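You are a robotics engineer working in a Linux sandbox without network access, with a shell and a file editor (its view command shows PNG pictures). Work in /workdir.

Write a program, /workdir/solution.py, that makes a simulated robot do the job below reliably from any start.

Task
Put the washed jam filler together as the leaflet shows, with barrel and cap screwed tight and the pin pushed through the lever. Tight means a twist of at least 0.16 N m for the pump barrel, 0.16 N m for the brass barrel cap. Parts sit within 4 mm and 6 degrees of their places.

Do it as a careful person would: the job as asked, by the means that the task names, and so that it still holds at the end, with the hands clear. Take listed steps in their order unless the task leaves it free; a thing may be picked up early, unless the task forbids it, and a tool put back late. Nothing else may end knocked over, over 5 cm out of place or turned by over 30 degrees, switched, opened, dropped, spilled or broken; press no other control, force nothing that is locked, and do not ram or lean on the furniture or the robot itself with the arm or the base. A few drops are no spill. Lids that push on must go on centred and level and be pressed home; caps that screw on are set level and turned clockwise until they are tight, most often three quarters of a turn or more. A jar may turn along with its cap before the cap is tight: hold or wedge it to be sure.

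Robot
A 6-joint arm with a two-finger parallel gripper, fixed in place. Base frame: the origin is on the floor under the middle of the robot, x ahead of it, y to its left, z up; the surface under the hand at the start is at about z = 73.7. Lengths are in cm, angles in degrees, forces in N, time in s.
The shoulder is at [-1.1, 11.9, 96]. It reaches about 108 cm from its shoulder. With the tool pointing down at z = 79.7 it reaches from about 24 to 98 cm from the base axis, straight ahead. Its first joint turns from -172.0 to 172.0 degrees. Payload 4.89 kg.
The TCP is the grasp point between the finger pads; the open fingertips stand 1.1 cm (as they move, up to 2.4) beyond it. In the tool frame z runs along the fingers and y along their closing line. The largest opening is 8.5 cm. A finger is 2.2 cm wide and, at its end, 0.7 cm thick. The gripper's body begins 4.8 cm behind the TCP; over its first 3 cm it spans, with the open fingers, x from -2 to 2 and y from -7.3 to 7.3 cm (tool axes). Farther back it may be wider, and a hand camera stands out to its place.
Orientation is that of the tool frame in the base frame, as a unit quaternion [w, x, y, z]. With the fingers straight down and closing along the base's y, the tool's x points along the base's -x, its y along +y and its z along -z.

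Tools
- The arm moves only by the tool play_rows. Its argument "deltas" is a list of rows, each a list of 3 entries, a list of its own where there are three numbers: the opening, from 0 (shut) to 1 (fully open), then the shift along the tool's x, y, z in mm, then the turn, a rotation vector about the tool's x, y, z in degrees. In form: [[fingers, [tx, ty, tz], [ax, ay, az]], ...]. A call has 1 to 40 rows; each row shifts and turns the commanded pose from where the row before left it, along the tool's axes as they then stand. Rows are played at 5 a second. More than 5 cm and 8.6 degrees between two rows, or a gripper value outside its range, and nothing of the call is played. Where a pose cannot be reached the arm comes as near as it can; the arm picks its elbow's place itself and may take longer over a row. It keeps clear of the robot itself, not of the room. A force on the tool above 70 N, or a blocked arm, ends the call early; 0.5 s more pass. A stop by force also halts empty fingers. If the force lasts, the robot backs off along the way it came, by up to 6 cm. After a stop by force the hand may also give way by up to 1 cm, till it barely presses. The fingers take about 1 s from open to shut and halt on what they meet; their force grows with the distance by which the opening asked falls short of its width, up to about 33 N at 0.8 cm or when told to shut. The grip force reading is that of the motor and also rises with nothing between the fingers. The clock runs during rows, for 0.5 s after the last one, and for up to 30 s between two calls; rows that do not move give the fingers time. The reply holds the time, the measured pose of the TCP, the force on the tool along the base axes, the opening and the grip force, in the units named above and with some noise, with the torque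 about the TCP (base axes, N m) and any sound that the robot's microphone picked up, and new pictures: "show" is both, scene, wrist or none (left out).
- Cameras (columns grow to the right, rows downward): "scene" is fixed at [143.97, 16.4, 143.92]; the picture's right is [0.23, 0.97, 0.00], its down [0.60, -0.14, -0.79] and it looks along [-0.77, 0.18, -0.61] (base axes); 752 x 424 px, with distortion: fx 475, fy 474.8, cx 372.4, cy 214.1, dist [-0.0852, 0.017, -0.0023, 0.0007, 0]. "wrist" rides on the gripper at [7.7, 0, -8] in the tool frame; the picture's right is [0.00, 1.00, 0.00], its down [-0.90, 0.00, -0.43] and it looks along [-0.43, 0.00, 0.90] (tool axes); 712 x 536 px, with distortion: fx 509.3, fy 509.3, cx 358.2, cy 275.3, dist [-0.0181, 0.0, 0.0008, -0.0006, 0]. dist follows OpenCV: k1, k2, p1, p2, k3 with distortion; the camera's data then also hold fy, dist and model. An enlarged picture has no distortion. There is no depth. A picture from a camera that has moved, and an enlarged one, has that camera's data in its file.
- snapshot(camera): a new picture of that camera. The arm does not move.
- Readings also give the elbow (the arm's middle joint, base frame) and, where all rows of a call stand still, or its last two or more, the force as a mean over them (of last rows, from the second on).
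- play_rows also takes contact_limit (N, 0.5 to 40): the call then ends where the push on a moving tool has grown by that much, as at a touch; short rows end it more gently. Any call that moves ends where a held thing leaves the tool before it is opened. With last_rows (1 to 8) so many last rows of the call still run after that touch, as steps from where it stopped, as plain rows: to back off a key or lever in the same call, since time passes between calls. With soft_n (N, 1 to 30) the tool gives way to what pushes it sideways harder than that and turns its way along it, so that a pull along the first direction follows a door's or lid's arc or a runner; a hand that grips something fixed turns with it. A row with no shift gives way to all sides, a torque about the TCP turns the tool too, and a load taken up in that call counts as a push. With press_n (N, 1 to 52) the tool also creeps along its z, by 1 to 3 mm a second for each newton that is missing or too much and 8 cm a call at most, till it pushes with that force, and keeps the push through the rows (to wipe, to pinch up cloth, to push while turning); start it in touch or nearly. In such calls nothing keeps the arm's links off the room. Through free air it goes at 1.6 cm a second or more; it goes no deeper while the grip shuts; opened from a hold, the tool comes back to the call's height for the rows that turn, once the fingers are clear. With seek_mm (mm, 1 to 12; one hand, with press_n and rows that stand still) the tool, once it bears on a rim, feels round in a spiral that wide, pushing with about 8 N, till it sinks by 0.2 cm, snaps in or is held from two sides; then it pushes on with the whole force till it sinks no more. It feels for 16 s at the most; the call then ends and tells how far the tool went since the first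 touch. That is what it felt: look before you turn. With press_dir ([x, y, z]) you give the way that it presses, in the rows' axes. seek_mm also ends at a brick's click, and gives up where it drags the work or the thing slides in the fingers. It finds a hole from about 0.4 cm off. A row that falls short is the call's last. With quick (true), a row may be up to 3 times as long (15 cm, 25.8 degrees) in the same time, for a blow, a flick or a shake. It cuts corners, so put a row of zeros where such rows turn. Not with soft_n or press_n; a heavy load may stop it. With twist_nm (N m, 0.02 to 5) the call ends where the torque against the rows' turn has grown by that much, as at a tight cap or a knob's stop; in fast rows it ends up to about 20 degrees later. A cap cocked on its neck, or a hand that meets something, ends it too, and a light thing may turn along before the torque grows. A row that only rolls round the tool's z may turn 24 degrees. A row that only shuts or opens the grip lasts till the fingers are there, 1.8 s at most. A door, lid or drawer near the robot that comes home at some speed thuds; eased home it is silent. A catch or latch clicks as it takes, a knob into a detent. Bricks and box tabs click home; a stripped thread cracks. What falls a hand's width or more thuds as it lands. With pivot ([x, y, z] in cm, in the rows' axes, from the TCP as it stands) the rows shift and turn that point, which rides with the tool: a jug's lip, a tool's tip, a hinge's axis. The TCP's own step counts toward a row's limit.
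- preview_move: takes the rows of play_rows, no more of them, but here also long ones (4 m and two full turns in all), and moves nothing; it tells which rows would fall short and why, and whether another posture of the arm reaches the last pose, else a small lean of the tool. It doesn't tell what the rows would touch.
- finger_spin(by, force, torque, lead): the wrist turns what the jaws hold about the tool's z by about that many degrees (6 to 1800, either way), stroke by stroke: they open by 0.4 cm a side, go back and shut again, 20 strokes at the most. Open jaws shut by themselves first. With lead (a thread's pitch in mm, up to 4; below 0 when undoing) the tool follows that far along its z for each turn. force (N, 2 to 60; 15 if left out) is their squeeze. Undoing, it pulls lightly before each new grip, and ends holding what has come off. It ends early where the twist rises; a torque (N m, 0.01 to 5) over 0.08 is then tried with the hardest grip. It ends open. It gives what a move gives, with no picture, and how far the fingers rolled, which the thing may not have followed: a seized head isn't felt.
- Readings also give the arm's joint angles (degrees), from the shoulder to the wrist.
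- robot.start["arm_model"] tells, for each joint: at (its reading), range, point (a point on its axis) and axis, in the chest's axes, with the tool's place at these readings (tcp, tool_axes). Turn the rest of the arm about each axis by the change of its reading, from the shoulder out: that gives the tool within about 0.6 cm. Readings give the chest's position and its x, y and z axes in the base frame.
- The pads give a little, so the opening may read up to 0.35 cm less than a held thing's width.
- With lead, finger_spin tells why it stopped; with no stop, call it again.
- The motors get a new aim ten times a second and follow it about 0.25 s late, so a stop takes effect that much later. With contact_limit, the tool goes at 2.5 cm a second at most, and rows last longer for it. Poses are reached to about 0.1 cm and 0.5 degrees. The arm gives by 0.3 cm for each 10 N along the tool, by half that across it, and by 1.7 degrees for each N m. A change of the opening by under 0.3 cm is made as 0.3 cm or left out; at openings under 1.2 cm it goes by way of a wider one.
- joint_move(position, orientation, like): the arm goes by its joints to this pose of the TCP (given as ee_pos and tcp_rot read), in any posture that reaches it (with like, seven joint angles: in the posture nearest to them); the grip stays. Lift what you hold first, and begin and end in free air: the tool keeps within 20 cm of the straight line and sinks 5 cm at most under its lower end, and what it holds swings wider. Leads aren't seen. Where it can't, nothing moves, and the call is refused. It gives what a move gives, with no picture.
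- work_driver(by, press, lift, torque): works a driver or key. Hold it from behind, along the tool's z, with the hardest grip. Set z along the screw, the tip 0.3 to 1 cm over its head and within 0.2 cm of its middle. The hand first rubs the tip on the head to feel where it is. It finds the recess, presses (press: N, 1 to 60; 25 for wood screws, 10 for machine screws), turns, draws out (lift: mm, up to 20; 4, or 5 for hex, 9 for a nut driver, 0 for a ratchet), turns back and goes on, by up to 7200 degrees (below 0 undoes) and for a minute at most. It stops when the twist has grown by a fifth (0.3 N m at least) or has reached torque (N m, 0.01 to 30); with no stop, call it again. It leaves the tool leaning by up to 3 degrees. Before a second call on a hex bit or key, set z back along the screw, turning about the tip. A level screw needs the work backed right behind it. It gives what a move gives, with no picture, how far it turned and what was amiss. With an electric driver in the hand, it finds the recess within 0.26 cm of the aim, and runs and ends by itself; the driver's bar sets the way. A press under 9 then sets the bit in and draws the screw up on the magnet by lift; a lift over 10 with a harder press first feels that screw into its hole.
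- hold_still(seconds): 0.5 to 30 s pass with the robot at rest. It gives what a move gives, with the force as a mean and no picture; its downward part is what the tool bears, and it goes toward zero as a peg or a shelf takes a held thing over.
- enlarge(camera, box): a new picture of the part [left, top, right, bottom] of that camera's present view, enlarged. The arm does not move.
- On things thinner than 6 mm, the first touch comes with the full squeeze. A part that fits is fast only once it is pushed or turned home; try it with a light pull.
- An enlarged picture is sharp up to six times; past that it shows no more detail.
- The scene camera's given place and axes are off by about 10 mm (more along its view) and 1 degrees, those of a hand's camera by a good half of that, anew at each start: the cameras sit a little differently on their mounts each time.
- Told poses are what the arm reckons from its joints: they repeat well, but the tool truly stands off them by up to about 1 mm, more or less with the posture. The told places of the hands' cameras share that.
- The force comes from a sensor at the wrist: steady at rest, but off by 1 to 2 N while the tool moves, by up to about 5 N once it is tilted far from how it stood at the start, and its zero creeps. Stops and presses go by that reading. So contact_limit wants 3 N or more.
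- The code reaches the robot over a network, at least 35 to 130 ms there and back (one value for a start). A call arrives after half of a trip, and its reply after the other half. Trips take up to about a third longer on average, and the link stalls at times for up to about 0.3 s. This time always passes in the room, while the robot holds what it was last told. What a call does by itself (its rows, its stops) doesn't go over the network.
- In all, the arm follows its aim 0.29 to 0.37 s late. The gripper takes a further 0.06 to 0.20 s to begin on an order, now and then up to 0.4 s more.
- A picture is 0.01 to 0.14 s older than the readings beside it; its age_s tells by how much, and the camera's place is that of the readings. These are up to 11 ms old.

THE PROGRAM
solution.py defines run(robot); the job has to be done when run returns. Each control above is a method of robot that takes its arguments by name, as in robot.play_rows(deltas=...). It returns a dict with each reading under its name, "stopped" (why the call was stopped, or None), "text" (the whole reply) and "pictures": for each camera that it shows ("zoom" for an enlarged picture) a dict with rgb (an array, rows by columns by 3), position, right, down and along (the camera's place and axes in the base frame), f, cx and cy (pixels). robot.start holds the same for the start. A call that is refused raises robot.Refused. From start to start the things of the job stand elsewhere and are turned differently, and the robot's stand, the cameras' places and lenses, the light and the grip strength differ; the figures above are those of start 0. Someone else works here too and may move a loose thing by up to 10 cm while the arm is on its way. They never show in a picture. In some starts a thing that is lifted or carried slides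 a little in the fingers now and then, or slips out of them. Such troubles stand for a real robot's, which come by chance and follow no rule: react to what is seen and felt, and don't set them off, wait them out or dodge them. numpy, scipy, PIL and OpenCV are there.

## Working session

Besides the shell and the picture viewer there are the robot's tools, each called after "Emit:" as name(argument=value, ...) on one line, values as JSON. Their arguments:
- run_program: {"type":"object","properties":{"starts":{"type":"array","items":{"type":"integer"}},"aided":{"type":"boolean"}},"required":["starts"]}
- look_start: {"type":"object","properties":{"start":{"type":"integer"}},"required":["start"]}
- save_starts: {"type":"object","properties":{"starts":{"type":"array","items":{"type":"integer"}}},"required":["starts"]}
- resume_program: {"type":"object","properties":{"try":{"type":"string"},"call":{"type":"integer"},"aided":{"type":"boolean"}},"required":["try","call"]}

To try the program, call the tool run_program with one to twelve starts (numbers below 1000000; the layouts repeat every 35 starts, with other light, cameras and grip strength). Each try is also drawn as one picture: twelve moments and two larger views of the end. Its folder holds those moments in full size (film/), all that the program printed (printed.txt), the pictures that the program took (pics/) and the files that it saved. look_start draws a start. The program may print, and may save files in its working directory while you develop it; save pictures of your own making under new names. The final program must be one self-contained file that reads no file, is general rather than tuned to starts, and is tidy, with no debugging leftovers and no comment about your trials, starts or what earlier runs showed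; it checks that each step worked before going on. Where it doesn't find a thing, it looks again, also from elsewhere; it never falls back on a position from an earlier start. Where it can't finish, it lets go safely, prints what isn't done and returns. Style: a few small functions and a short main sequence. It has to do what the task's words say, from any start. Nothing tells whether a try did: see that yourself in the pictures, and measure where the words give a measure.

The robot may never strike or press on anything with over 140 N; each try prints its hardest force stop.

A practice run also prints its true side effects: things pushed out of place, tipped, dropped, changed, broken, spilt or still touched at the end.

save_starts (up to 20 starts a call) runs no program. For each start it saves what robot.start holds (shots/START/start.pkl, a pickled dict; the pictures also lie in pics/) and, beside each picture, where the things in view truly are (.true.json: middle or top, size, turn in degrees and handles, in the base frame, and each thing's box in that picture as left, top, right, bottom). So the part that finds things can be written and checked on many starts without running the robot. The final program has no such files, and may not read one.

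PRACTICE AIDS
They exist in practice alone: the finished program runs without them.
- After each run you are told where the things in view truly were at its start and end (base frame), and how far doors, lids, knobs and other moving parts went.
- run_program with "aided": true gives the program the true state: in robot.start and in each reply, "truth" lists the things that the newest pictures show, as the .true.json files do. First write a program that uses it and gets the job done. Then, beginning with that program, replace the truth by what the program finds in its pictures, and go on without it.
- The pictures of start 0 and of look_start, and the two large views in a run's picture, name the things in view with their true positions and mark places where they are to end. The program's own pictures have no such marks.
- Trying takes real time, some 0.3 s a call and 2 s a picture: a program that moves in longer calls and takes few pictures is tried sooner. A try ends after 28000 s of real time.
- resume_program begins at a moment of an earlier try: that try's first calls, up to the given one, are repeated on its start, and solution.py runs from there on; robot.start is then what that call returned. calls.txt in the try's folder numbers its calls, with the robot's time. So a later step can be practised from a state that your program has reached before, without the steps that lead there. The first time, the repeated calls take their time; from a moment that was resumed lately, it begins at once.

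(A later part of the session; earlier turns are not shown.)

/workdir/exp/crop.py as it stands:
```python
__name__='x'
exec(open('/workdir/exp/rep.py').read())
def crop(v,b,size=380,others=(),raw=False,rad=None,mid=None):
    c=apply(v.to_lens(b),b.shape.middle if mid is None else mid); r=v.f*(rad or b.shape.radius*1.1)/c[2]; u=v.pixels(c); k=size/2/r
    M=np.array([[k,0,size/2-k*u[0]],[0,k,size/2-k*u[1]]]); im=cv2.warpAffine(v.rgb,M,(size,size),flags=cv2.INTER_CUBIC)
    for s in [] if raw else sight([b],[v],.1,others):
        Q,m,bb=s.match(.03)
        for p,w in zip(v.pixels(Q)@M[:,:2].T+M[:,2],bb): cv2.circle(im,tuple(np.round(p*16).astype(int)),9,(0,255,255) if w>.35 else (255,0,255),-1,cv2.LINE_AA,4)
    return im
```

```bash
cd /workdir && cat src/g_plan.py src/h_task.py
```

```text
# ---------------------------------------------------------------- choosing grips

Hold = collections.namedtuple("Hold", "cost tool opening grip")
Move = collections.namedtuple("Move", "cost taking leaving stopover")
BACK_OFF = 5.0  # how far before a grip the hand comes to rest
STAND_OFF = 1.2  # how far before its seat's mouth a part comes to rest


class Station:
    """A pose of a part, and the ways in which the hand can take or leave it there."""

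    def __init__(self, bench, part, T, lift=3 * Z, count=None, rolls=(0,)):
        self.bench, self.part, self.T, self.lift = bench, part, T, lift
        self.options, self.holds = collections.defaultdict(list), {}
        whims = [bench.whim() for _ in part.grips]
        for same, roll, (k, grip) in itertools.product(part.equivalents(T), rolls, enumerate(part.grips[:count])):
            tool = same @ turn(Z, roll) @ grip.T
            joints = joints_for(tool) if tool[2, 2] < -0.4 else None
            if joints is not None:
                strain = (joints[5] / 170) ** 2 + ramp(joints[2], 35, 14) + ramp(abs(joints[4] - 90), 40, 70)
                self.options[k].append((grip.cost / 2 + (angle(tool[:3, 2], -Z) + abs(roll)) / 25 + strain + whims[k], tool))
        self.least = {k: min(ease for ease, _ in options) for k, options in self.options.items()}

    def tightness(self, tool, width, opening):
        """How near the hand comes to other things as it grips, lifts, and comes or goes empty."""
        others = self.bench.obstacles(self.part)
        stages = [(tool, width, others), (tool, opening, others + [Body(self.part.shape, self.T)]),
                  (shift(self.lift) @ tool, width, others), (tool @ shift(0, 0, -BACK_OFF), opening, others),
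                  (shift(self.lift / 2) @ tool, width, others), (tool @ shift(0, 0, -2), opening, others)]
        cost = 0
        for place, gap, bodies in stages:
            joints = joints_for(place)
            gaps = [0] if joints is None else self.bench.gaps(joints, gap, bodies)
            if min(gaps) < 0.08:
                return np.inf
            cost = max(cost, 2 * np.sum(ramp(gaps, 1.2, 0) ** 4))
        return cost

    def hold(self, k):
        """The best hold with the part's grip number k."""
        if k not in self.holds:
            grip = self.part.grips[k]
            best = Hold(np.inf, None, None, grip)
            for ease, tool in sorted(self.options[k], key=lambda option: option[0]):
                for slack, risk in ((2.0, 0), (1.2, 0.3), (0.7, 0.8)):
                    if ease + risk < best.cost - 0.3:
                        opening = min(max(grip.width + slack, 1.5), OPEN)
                        cost = ease + risk + self.tightness(tool, grip.width, opening)
                        best = Hold(cost, tool, opening, grip) if cost < best.cost else best
            self.holds[k] = best
        return self.holds[k]

    def usable(self):
        return any(self.hold(k).cost < np.inf for k in sorted(self.least, key=self.least.get))

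    def move_to(self, goal, limit=50):
        """The cost and the two holds of the best move to another station, if it costs under the limit."""
        best = (np.inf, None, None)
        for least, k in sorted((self.least[k] + goal.least[k], k) for k in self.least if k in goal.least):
            if least < limit - 0.5 and self.least[k] + goal.hold(k).cost < limit:
                cost = self.hold(k).cost + goal.hold(k).cost
                if cost < limit:
                    limit, best = cost, (cost, self.hold(k), goal.hold(k))
        return best


def unhandiness(bench, part, places):
    """How cramped, near the table's edge or hard to reach each place is for a part."""
    inside = np.min(TABLE_HALF - np.abs(apply(inv(bench.bodies[table].T), places)[:, :2]), axis=1)
    room = np.minimum(inside, bench.distance(places, part))
    stretch = np.abs(np.linalg.norm((places - SHOULDER)[:, :2], axis=1) - 68)
    return np.maximum(0, 12 - room) + np.maximum(0, stretch - 10) / 3 + 99 * (room < part.shape.radius + 0.5)


def free_spots(bench, part):
    """Places on the table with room round them, the handiest first."""
    places = bench.ground(3)
    cost = unhandiness(bench, part, places) + np.linalg.norm(places - bench.bodies[part].middle, axis=1) / 12
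    for _ in range(4):
        best = np.argmin(cost)
        if cost[best] < 99:
            yield places[best]
        cost[np.linalg.norm(places - places[best], axis=1) < 10] = 99


def is_clear(bench, part, tool, way, margin):
    """Whether the shut hand can come down to this pose, go this way and rise, touching nothing but the part."""
    postures = [joints_for(shift(move) @ tool) for move in (3 * Z, 0 * Z, way / 2, way, way + 3 * Z)]
    return all(q is not None and min(bench.gaps(q, 0, bench.obstacles(part))) > margin for q in postures)


def shoving_stroke(bench, part):
    """Where the shut fingertips come down beside a part that can't be gripped, and which way they shove it."""
    body = bench.bodies[part]
    points, ways = apply(body.T, part.shape.points(0.7)), np.array([heading(a) for a in range(0, 360, 10)])
    outward = unit((body.middle - SHOULDER) * [1, 1, 0])
    axes = [-Z] + [apply(turn(Z, aside), slant * outward) - Z for slant in (0.25, 0.4, 0.7) for aside in both_ways(0, 45)]
    for way in ways[np.argsort(unhandiness(bench, part, body.middle + 4 * ways) + [bench.whim() for _ in ways])[:22]]:
        if bench.distance(np.vstack([points + 0.4 * Z + step * way for step in (1, 2, 3, 4)]), part).min() < -0.15:
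            continue
        in_line = points[np.abs((points - body.middle) @ np.cross(Z, way)) < 1.5]
        behind = body.middle + (np.min((in_line - body.middle) @ way) - 2) * way
        for axis, yaw in itertools.product(axes, range(0, 360, 45)):
            tool = frame(behind, axis, apply(turn(Z, yaw), way)) @ shift(0, 0, -fingertip(0))
            tool = shift((points[:, 2].min() + 0.35 - apply(tool, fingers(0).points(0.4))[:, 2].min()) * Z) @ tool
            if is_clear(bench, part, tool, 4.5 * way, 0.2) and min(bench.gaps(joints_for(tool), 0, [body])) > 0.2:
                return tool, way
    return None


def lies_flat(part, T):
    """Whether this is the lever with its eye's hole upright. The fingers can't take it by its cheeks then."""
    return part is lever and abs(T[2, 1]) > 0.7


def rolling_stroke(bench, T):
    """Where the shut fingertips press on the flat lever's handle, and which way they roll it onto its edge."""
    handle, along = apply(T, 13.2 * Z), unit(T[:3, 2] * [1, 1, 0])
    for side, flip in itertools.product((1, -1), repeat=2):
        way = side * np.cross(Z, along)
        tool = frame(handle - 0.7 * way + (0.97 + fingertip(0)) * Z, -Z, flip * along)
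        swept = np.vstack([apply(T, LEVER.points(1.0)) + step * way for step in (0, 1.5, 3)])
        if is_clear(bench, lever, tool, 3 * way, 1) and bench.distance(swept, lever).min() > 1:
            return tool, way
    return None


def plan_move(bench, part):
    """Holds to take the part and to leave it, and the pose to set it down in if it needs a new grip first."""
    out = bench.bodies[base].T[:3, :3] @ (part.out + STAND_OFF * unit(part.out))
    start = Station(bench, part, bench.bodies[part].T, rolls=both_ways(0, 8, 16) if part is lever else [0])
    seat = Station(bench, part, bench.seat(part), out, part.seating)
    if not (start.usable() and seat.usable()):
        return None
    best = Move(*start.move_to(seat), None)
    for spot in free_spots(bench, part):
        if best.cost < 8 or best.stopover is not None:
            break
        stops = [Station(bench, part, shift(spot) @ turn(Z, yaw) @ rest) for rest in part.rests
                 for yaw in ([0] if part.is_round(rest) else range(0, 360, 45))]
        onward = {stop: 4 + (stop.move_to(seat)[0] if not lies_flat(part, stop.T) else 9 if rolling_stroke(bench, stop.T) else np.inf)
                  for stop in stops}
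        for _ in range(3):
            for stop in sorted(stops, key=onward.get):
                cost, taking, leaving = start.move_to(stop, min(best.cost, 50) - onward[stop])
                if taking:
                    best = Move(cost + onward[stop], taking, leaving, stop.T)
            if best.taking:
                break
            onward = {stop: min(onward[stop], *(4 + stop.move_to(via, 50 - onward[via])[0] + onward[via] for via in stops))
                      for stop in stops}
    return best if best.taking else None


def leaflet_holds(bench, T):
    """Holds to take the leaflet and to leave it at this pose."""
    return Station(bench, leaflet, bench.bodies[leaflet].T, 0 * Z).move_to(Station(bench, leaflet, T, 0 * Z))[1:]


def leaflet_aside(bench, part):
    """A near pose of the leaflet in which it leaves the arm more room to move the part, or None."""
    body = bench.bodies.pop(leaflet)
    move = plan_move(bench, part)
    bench.bodies[leaflet] = body

    def cost(T):
        holds = [move.taking] + [move.leaving] * (move.stopover is None)
        room = min(min(bench.gaps(joints_for(hold.tool), hold.opening, [Body(LEAFLET, T)])) for hold in holds)
        return apart(T, body.T)[0] - 8 * room

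    poses = [body.T @ shift(x, y, 0) for x in range(-24, 25, 2) for y in (0, -3, -6, -9)] if move else []
    for T in itertools.takewhile(lambda T: apart(T, body.T)[0] > 1, sorted(poses, key=cost)):
        path = np.vstack([apply(P, LEAFLET.points(2.0)) for P in between(body.T, T, 3, 5)])
        on_table = np.all(np.abs((inv(bench.bodies[table].T) @ T)[:2, 3]) < TABLE_HALF - 5)
        if on_table and bench.distance(path, leaflet).min() > 1 and all(leaflet_holds(bench, T)):
            return T
    return None


# ---------------------------------------------------------------- handling parts

TWIST = 0.28  # N m, well over the 0.16 that counts as tight
SEATED = 0.3  # cm that a part may seem to be off its seat
LEAD = 0.24  # cm of thread to a turn


class Load(Body):
    """A part in the fingers, with the hold by which it was taken."""

    def __init__(self, part, hold, tool):
        super().__init__(part.shape, inv(tool) @ hold.tool @ inv(hold.grip.T), on_tool=True)
        self.part, self.hold = part, hold

    def check(self, view):
        """Finds how the part sits in the fingers: it may have slid or turned between the pads."""
        lean = 0.6 if self.part.lifts is ON_RACK else 0.15
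        self.expect(self.T, (0.05, 0.1, 0.05, lean, lean, lean))
        tries = [(fit([self], [view], (0.3, 0.12, 0.06)) + 0.11, self.T)]
        down = -view.tool[2, :3] * [1, 0, 1]
        for slide, swivel in itertools.product((0, 0.6, 1.2), (0, -12, 12)):
            slid = Body(self.shape, shift(slide * down) @ turn(Y, swivel, 1.5 * Z) @ self.T, (0.4, 0.08, 0.4, 0.3, 8, 0.3), True)
            tries.append((fit([slid], [view], (0.5, 0.25, 0.12, 0.06)), slid.T))
        score, self.T = max(tries, key=lambda entry: entry[0])
        if score < 0.5:
            raise Failed(f"the {self.part.name} does not sit well in the fingers")
        return tries

    def tool_for(self, T, planned):
        """The tool's pose, near the planned one, that has the part at T."""
        return self.part.nearest(T, planned @ self.T) @ inv(self.T)


def let_go(bench, opening):
    """Opens the fingers and draws them back as far as the arm has room."""
    arm, bench.held = bench.arm, None
    arm.grip(opening)

    def has_room(T):
        joints = joints_for(T)
        return joints is not None and min(bench.gaps(joints, None, bench.obstacles())) > 0

    arm.follow(list(itertools.takewhile(has_room, between(arm.T, arm.T @ shift(0, 0, -BACK_OFF), 0.7, 6))))


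def approach(bench, part, tool, opening):
    """Brings the hand to a pose close by the part, and makes sure that the part is still there."""
    bench.arm.grip(opening)
    bench.travel(tool)
    if not bench.sees(part):
        raise Failed(f"the {part.name} is no longer where it was")


def take_hold(bench, part, hold):
    arm = bench.arm
    approach(bench, part, hold.tool @ shift(0, 0, -BACK_OFF), hold.opening)
    if not arm.feel(hold.tool) and bench.sees(part, 0.7, FAINT):
        arm.grip(0)
        if abs(arm.gap - hold.grip.width) < 0.3:
            return
    let_go(bench, hold.opening)
    raise Failed(f"the fingers missed the {part.name}")


def pick(bench, part, hold):
    take_hold(bench, part, hold)
    del bench.bodies[part]
    bench.fallen.discard(part)
    bench.held = Load(part, hold, bench.arm.T)
    if bench.arm.feel(shift(3 * Z) @ bench.arm.T, limit=15):
        raise Failed(f"the {part.name} did not come up")
    bench.held.check(bench.look())


def set_down(bench, T, hold):
    load = bench.held
    bench.travel(shift(3 * Z) @ load.tool_for(T, hold.tool))
    load.check(bench.look())
    lower(bench, load.tool_for(T, hold.tool), hold.opening)


def lower(bench, tool, opening):
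    """Lowers the load until it touches, and leaves it there."""
    arm, load = bench.arm, bench.held
    if not arm.feel(shift(0.5 * Z) @ tool, limit=4):
        arm.feel(shift(-0.1 * Z) @ tool, 0.15, 4)
    bench.bodies[load.part] = Body(load.shape, arm.T @ load.T)
    let_go(bench, opening)


def line_up(bench, hold):
    """Brings the load before its seat and takes aim. Returns the tool's pose with the part seated."""
    load, home = bench.held, bench.bodies[base]
    seat = bench.seat(load.part)
    out = home.T[:3, :3] @ (load.part.out + STAND_OFF * unit(load.part.out))
    bench.travel(shift(out) @ load.tool_for(seat, hold.tool))
    view = bench.look()
    load.check(view)
    seen = Body(home.shape, home.T, (0.08, 0.08, 0.03, 0.01, 0.01, 0.1))
    if fit([seen], [view], (0.3, 0.12, 0.06), [load]) < 0.35:
        raise BaseMoved("the base is no longer where it was")
    return load.tool_for(seen.T @ inv(home.T) @ seat, hold.tool)


def insert(bench, hold):
    """Slides the load into its seat by touch, feeling for the mouth if it lands on the rim."""
    arm, part = bench.arm, bench.held.part
    out = bench.bodies[base].T[:3, :3] @ part.out
    way = -unit(out)
    for _ in range(3):
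        seated = line_up(bench, hold)

        def is_short():
            return (seated - arm.T)[:3, 3] @ way > 0.25

        arm.feel(shift(out - 0.4 * way) @ seated)
        for search_options in ({}, {"seek_mm": 3}, {}):
            arm.feel(shift(0.2 * way) @ seated, 0.2)
            if not is_short() or arm.gap < 0.15:
                break
            arm.press(way, 8, **search_options)
            seated = shift((seated - arm.T)[:3, 3] @ way * way) @ arm.T
        if arm.gap < 0.15:
            raise Failed(f"the {part.name} slipped out of the fingers")
        if not is_short():
            if part.push:
                arm.press(way, part.push)
            bench.bodies[part] = Body(part.shape, bench.seat(part))
            return let_go(bench, hold.opening)
        arm.line(shift(out - STAND_OFF * way) @ seated, 0.5)
    raise Failed(f"the {part.name} does not go in")


def shove(bench, part, tool, way):
    arm, body = bench.arm, bench.bodies[part]
    approach(bench, part, shift(3 * Z) @ tool, 0)
    if not arm.feel(tool):
        arm.feel(shift(4.5 * way) @ tool)
        body.T = shift(3.5 * way) @ body.T
    arm.line(shift(3 * Z) @ arm.T, 0.5)


def roll_lever(bench, tool, way):
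    """Rolls the flat lever a quarter turn under the fingertips."""
    arm, body = bench.arm, bench.bodies[lever]
    approach(bench, lever, shift(3 * Z) @ tool, 0)
    arm.feel(shift(-0.3 * Z) @ tool, 0.3, 4)
    arm.press(-Z, 6)
    arm.follow(between(arm.aim, shift(3 * way) @ arm.aim, 0.2, 1))
    arm.line(shift(3 * Z) @ arm.T, 0.5)
    body.T = shift(1.5 * way) @ turn(np.cross(Z, way), 90, body.middle) @ body.T


def slide_leaflet(bench, T):
    """Takes the leaflet by its top edge and slides it over the table to this pose."""
    bench.inspect(leaflet)
    body = bench.bodies[leaflet]
    T = shift((body.T - T)[2, 3] * Z) @ T
    taking, leaving = leaflet_holds(bench, T)
    if not taking:
        raise Failed("there is no way to grip the leaflet")
    take_hold(bench, leaflet, taking)
    bench.arm.feel(leaving.tool, limit=10)
    body.T = bench.arm.T @ inv(taking.grip.T)
    let_go(bench, leaving.opening)
    return leaflet.miss(body.T, T) < 2 and bench.sees(leaflet, 1.5)


def turning_range(bench, part, opening):
    """The longest clockwise run of tool poses round a seated part in which the hand is clear."""
    runs = [[]]
    for yaw in range(0, -720, -5):
        tool = bench.seat(part) @ turn(Z, yaw) @ part.grips[0].T
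        joints = joints_for(tool)
        if joints is not None and abs(joints[5]) < 160 and min(bench.gaps(joints, opening, bench.obstacles(part))) > 0.5:
            runs[-1].append(tool)
        else:
            runs.append([])
    return max((run[:25] for run in runs if run), key=lambda run: len(run) - apart(run[0], bench.arm.T)[1] / 60)


def bears_twist(arm, idle):
    """Turns on a degree at a time. Returns whether the part then holds against the full twist."""
    for _ in range(35):
        arm.follow([arm.aim @ turn(Z, 1)] * 3)
        if arm.torque[2] - idle > TWIST:
            return True
    return False


def screw_tight(bench, part):
    """Turns the seated part clockwise, stroke by stroke, until it is tight."""
    arm, grip = bench.arm, part.grips[0]
    opening = grip.width + 0.9
    stroke = turning_range(bench, part, opening)
    take_hold(bench, part, Hold(0, stroke[0], opening, grip))
    for count in range(20):
        sunk = shift(-min(part.thread, count * LEAD * 5 * (len(stroke) - 1) / 360) * Z)
        if count:
            arm.grip(opening)
            arm.follow([sunk @ tool for tool in stroke[::-1]] + [sunk @ stroke[0]])
            arm.grip(0)
        idle = arm.torque[2]
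        stopped = arm.follow([sunk @ tool for tool in stroke[1:]], press_n=5, twist_nm=0.15)
        arm.preload = -GIVE * 5 * Z
        if stopped and bears_twist(arm, idle):
            let_go(bench, opening)
            return True
    let_go(bench, opening)
    raise Failed(f"the {part.name} does not get tight")


def advance(bench, part):
    """Looks where the part is and makes the next move with it. Returns whether it is seated."""
    bench.inspect(part)
    T = bench.bodies[part].T
    if part.miss(T, bench.seat(part)) < SEATED:
        return True
    if lies_flat(part, T) and (stroke := rolling_stroke(bench, T)):
        roll_lever(bench, *stroke)
    elif move := plan_move(bench, part):
        pick(bench, part, move.taking)
        if move.stopover is None:
            insert(bench, move.leaving)
            return bench.sees(part, SEATED)
        set_down(bench, move.stopover, move.leaving)
    elif (aside := leaflet_aside(bench, part)) is not None:
        slide_leaflet(bench, aside)
    elif stroke := shoving_stroke(bench, part):
        shove(bench, part, *stroke)
    else:
        raise Failed(f"there is no way to grip the {part.name}")
    return False


def free_hand(bench):
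    """Puts a load back where it came from. One that has slipped out is to be sought under the hand."""
    arm, load = bench.arm, bench.held
    if load is None:
        return
    arm.rest()
    if arm.gap > 0.15:
        bench.travel(shift(3 * Z) @ load.hold.tool)
        return lower(bench, load.hold.tool, load.hold.opening)
    place = apply(arm.T @ load.T, load.shape.middle)[:2]
    lost = bench.bodies[load.part] = Body(load.shape, shift(place, bench.bodies[table].T[2, 3]) @ load.part.usual[0])
    lost.likeness, bench.held = 0, None
    arm.grip(1.5)


def persist(bench, step, *arguments):
    """Repeats a step until it tells that it is done, and starts afresh where a move goes wrong."""
    trouble, bench.setbacks = "it takes too many moves", 0
    for _ in range(14):
        try:
            free_hand(bench)
            if isinstance(trouble, BaseMoved):
                trouble = str(trouble)
                bench.follow_base()
            if step(bench, *arguments):
                return
        except Failed as failure:
            trouble, bench.setbacks = failure, bench.setbacks + 1
            print(f"Trying again: {failure}.")
    raise Failed(trouble)


def tidy_up(bench, leaflet_home):
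    """Empties the hand, puts the leaflet back if it had to make way, and takes the hand clear."""
    try:
        free_hand(bench)
        if leaflet_home is not None and leaflet.miss(bench.bodies[leaflet].T, leaflet_home) > 2:
            persist(bench, slide_leaflet, leaflet_home)
        bench.rise(35)
    except Failed as failure:
        print(f"Not tidied up: {failure}.")


def run(robot):
    bench, to_do, leaflet_home = Bench(Arm(robot)), list(ORDER), None
    try:
        bench.survey()
        leaflet_home = bench.bodies[leaflet].T
        for part in ORDER:
            persist(bench, advance, part)
            if part.thread:
                persist(bench, screw_tight, part)
            bench.join(part)
            to_do.remove(part)
    except Failed as failure:
        print(f"Stopped: {failure}. Not fitted: {', '.join(part.name for part in to_do)}.")
    tidy_up(bench, leaflet_home)
```

```bash
cd /workdir && cat exp/debug.py; cat exp/cases.py; cat sm.sh lg.sh; cat exp/faults.py; ls runs | tail -14
```

```text
# ======== development only
import pickle, traceback, time
np.set_printoptions(precision=2, suppress=True, linewidth=200)
_out = open('log.txt', 'w'); _print = print
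def print(*a, **k):
    _print(*a, **k, file=_out, flush=True)
    if str(a[0]).startswith(('Stopped', 'Not tidied')): _print(*a)
NAME = {v: k for k, v in list(globals().items()) if isinstance(v, Thing)}
class Spy:
    def __init__(s, r): s.r = r; s.start = r.start; s.Refused = r.Refused; s.n = 0; s.truth = {}
    def __getattr__(s, name):
        def f(**kw):
            r = getattr(s.r, name)(**kw); s.n += 1; s.last = r
            for t in r.get('truth', []): s.truth[t['name']] = t
            o = {k: (np.round(v, 2).tolist()) for k, v in kw.items() if k not in ('deltas', 'camera', 'box')}
            extra = [l for l in r['text'].split('\n') if l.split(':')[0] not in ('time_s','ee_pos','tcp_rot','force','torque','finger_gap','grip_force','joint angles','elbow','chest position','chest axes','mean force','truth','stops so far','hardest press of base, trunk or arm so far',"joints allow a turn about the tool's z of")]
            if name != 'enlarge' and 'ee_pos' in r:
                print(f"  #{s.n} t{r['time_s']:.0f} {name[:4]}{len(kw.get('deltas', []))} {o or ''} p{r['ee_pos']} F{r.get('mean force', r['force'])} M{r['torque']} g{r['finger_gap']}/{r['grip_force']}", ' '.join(extra)[:260])
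            return r
        return f
LOG = []; MARK = {}
def wrap(owner, name, after=None, before=None):
    g = owner if isinstance(owner, dict) else None
    f = g[name] if g else getattr(owner, name)
    def w(*a, **k):
        b = before(*a, **k) if before else None
        t = time.process_time(); r = f(*a, **k); w.t = time.process_time() - t
        if after: after(r, b, w.t, *a, **k)
        return r
    g.__setitem__(name, w) if g else setattr(owner, name, w)
def ps(T): return f"{T[:3,3]} z{T[:3,2]} x{T[:3,0]}"
def state(b): return dict(camera=b.camera.T, bodies={NAME[k]: v.T for k, v in b.bodies.items()}, held=b.held and b.held.T)
def _look(v, _, t, b):
    n = b.arm.robot.n; LOG.append(dict(n=n, tool=v.tool, gap=b.arm.gap, part=CUR[0], truth=dict(b.arm.robot.truth), fallen=[NAME[k] for k in b.fallen], **state(b))); v.n = n; print(f'  #{n} look')
CUR = [None]
G = globals()
wrap(Bench, 'look', _look)
TN=dict(pan='black drip pan',nozzle='filling nozzle',valve='red valve',spring='pump spring',barrel='pump barrel',piston='white piston',cap='brass barrel cap',lever='pump lever',pin='pivot pin',hopper='jam hopper',lid='orange hopper lid',base='jam filler base',leaflet='jam filler leaflet',rack='green drying rack',stand='green hopper stand')
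def _tr(b, thing, body):
    t = b.arm.robot.truth.get(TN[NAME[thing]])
    return f"err {np.linalg.norm(body.middle - t['centre']):.1f}" if t else ''
wrap(Bench, 'find', lambda r, _, t, b, thing, views, *a: print(f' fit {NAME[thing]} {r[0].likeness:.2f} {r[0].middle} z{r[0].T[:3,2]}', [v.n for v in views], 'sifted' * views[0].sifted, _tr(b, thing, r[0]), [round(x.likeness, 2) for x in r[1:3]], f'{t:.0f}s'))
LAST = [None]
wrap(Bench, 'refine', lambda r, *a: LAST.__setitem__(0, r))
wrap(Bench, 'sees', lambda r, _, t, b, thing, *a: print(f' fit {NAME[thing]} {LAST[0].likeness:.2f} {LAST[0].middle} z{LAST[0].T[:3,2]} [{b.arm.robot.n}]', r, _tr(b, thing, b.bodies[thing])))
wrap(Bench, 'calibrate_on_base', lambda r, _, t, b, views, blend: print(' camera', b.camera.T[:3, 3], np.degrees(rotvec(b.camera.T)), 'hand', blend.hand[0].T[:3, 3], 'base', ps(b.bodies[base].T), [round(support(sight([b.bodies[base]], [v], .1, ())), 2) for v in views]))
wrap(G, 'plan_move', lambda r, _, t, b, part: print(f' plan {t:.1f}s', *([f'cost {h.cost:.1f} open {h.opening:.1f} tilt {angle(h.tool[:3,2],-Z):.0f} q{joints_for(h.tool).round()}' for h in r[1:3]] + [r.taking.grip.T[:3, 3], 'stopover' if r.stopover is not None else ''] if r else ['NONE'])))
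wrap(G, 'shoving_stroke', lambda r, _, t, b, part: print(' SHOVE', r and r[1]))
def _fit(r, old, t, bodies, views, *a, **k):
    b = bodies[0]
    if len(views) == 1 and 'free' not in k and len(b.shape.solids) > 9:
        print('   base', f'{r:.2f} moved', (b.T - old)[:3, 3])
wrap(G, 'fit', _fit, lambda bodies, *a, **k: bodies[0].T)
def _check(r, old, t, l, view):
    d = lambda e: f"{e[0]:.2f} {apply(e[1], l.shape.middle) - apply(old, l.shape.middle)} {np.degrees(rotvec(e[1] @ inv(old))).round(1)}"
    best = max(r[1:], key=lambda e: e[0]); print('   held', d(r[0]), 'SLID' if best[0] > r[0][0] else 'loose', d(best), f'{t:.1f}s')
wrap(Load, 'check', _check, lambda l, v: l.T)
def _mount(b, step, part):
    if step is not advance: return
    CUR[0] = NAME[part]; print('==', NAME[part], 'after call', b.arm.robot.n); MARK[NAME[part]] = dict(n=b.arm.robot.n, **state(b)); pickle.dump(MARK, open('mark.pkl', 'wb'))
wrap(G, 'persist', None, _mount)
_run = run
def run(robot):
    try: _run(Spy(robot))
    except Exception: print(traceback.format_exc()); _print(traceback.format_exc()[-200:])
    finally: pickle.dump(LOG, open('log.pkl', 'wb'))
exec(open('/workdir/exp/crop.py').read())
import re
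def fits(r,name=None):
    """logged finds: (name, likeness, middle, z, view numbers, err)"""
    out=[]
    for l in open(rundir(r)+'/log.txt'):
        if l.startswith(' fit '+(name or '')):
            m=re.findall(r'\[([^\]]*)\]',l); e=re.search(r'err ([\d.]+)',l)
            out.append((l.split()[1],float(l.split()[2]),np.array(m[0].split(),float),np.array(m[1].split(),float),[int(a) for a in m[2].split(',')],float(e.group(1)) if e else None))
    return out
# summary of runs: sm.sh 018
for r in /workdir/runs/$1_start*; do echo "## $(basename $r)"; grep -E "^==|DROP|leant|Not tidied|Trying|Failed|Stopped|SLID|seek_mm|stopover|NONE|ound:|Error" $r/log.txt | sed -E 's/ after call / /; s/^ *(#[0-9]+).*seek_mm.*g[0-9.]+\/[0-9.]+ /\1 SEEK /; s/^ plan.*(stopover|NONE).*/\1/; s/^ *(#[0-9]+).*leant.*up to ([0-9]+).*/\1 LEANT \2/; /it was dropped/d; s/^ *held.*SLID/SLID/; s/Trying again: the //; s/is no longer where it was/gone/' | cut -c1-110 | uniq -c | sed -E 's/^ *1 //; s/^ *([0-9]+) /\1x /; s/== //' | tr '\n' '|'; echo; done
# lg.sh run from [to]
sed -n "/$2/,/${3:-ZZZZ}/p" /workdir/runs/$1/log.txt | grep -v "look$" | sed -e "s/'contact_limit'/cl/; s/{'seconds': 0.5} //; s/, /,/g; s/'press_dir': [^]]*]//" | cut -c1-${W:-330}


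# ======== fault injection (development only)
_drive = Bench.drive; DROPPED = set(); RNG = []
def drive(b, way):
    if not RNG: RNG.append(np.random.default_rng(int(b.arm.robot.start['pictures']['wrist']['rgb'].sum())))
    if b.held and b.held.part not in DROPPED:
        DROPPED.add(b.held.part)
        if RNG[0].random() < 0.6:
            poses = [arm_at(q)[0] for a, c in zip(way, way[1:]) for q in joint_way(a, c, 3.0)]
            k = int(len(poses) * RNG[0].uniform(0.3, 1.0)); poses = (poses + [poses[-1]] * 4)[:k + 4]
            steps = [inv(a) @ c for a, c in zip([b.arm.aim] + poses, poses)]
            rows = [[0 if i < k else min(1, (b.arm.gap + 1.2) / OPEN), (10 * s[:3, 3]).tolist(), np.degrees(rotvec(s)).tolist()] for i, s in enumerate(steps)]
            for chunk in (rows[:-80], rows[-80:-40], rows[-40:]):
                if chunk: b.arm.read(b.arm.robot.play_rows(deltas=chunk))
            b.arm.follow([b.arm.T] * 3)
            print('DROP', NAME[b.held.part], apply(inv(b.bodies[base].T), poses[k][:3, 3]).round())
            raise Failed('it was dropped')
    _drive(b, way)
Bench.drive = drive
019_start7
019_start9
020_start14
020_start37
020_start38
020_start39
020_start40
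020_start43
020_start45
020_start47
020_start49
020_start51
020_start53
020_start54
```

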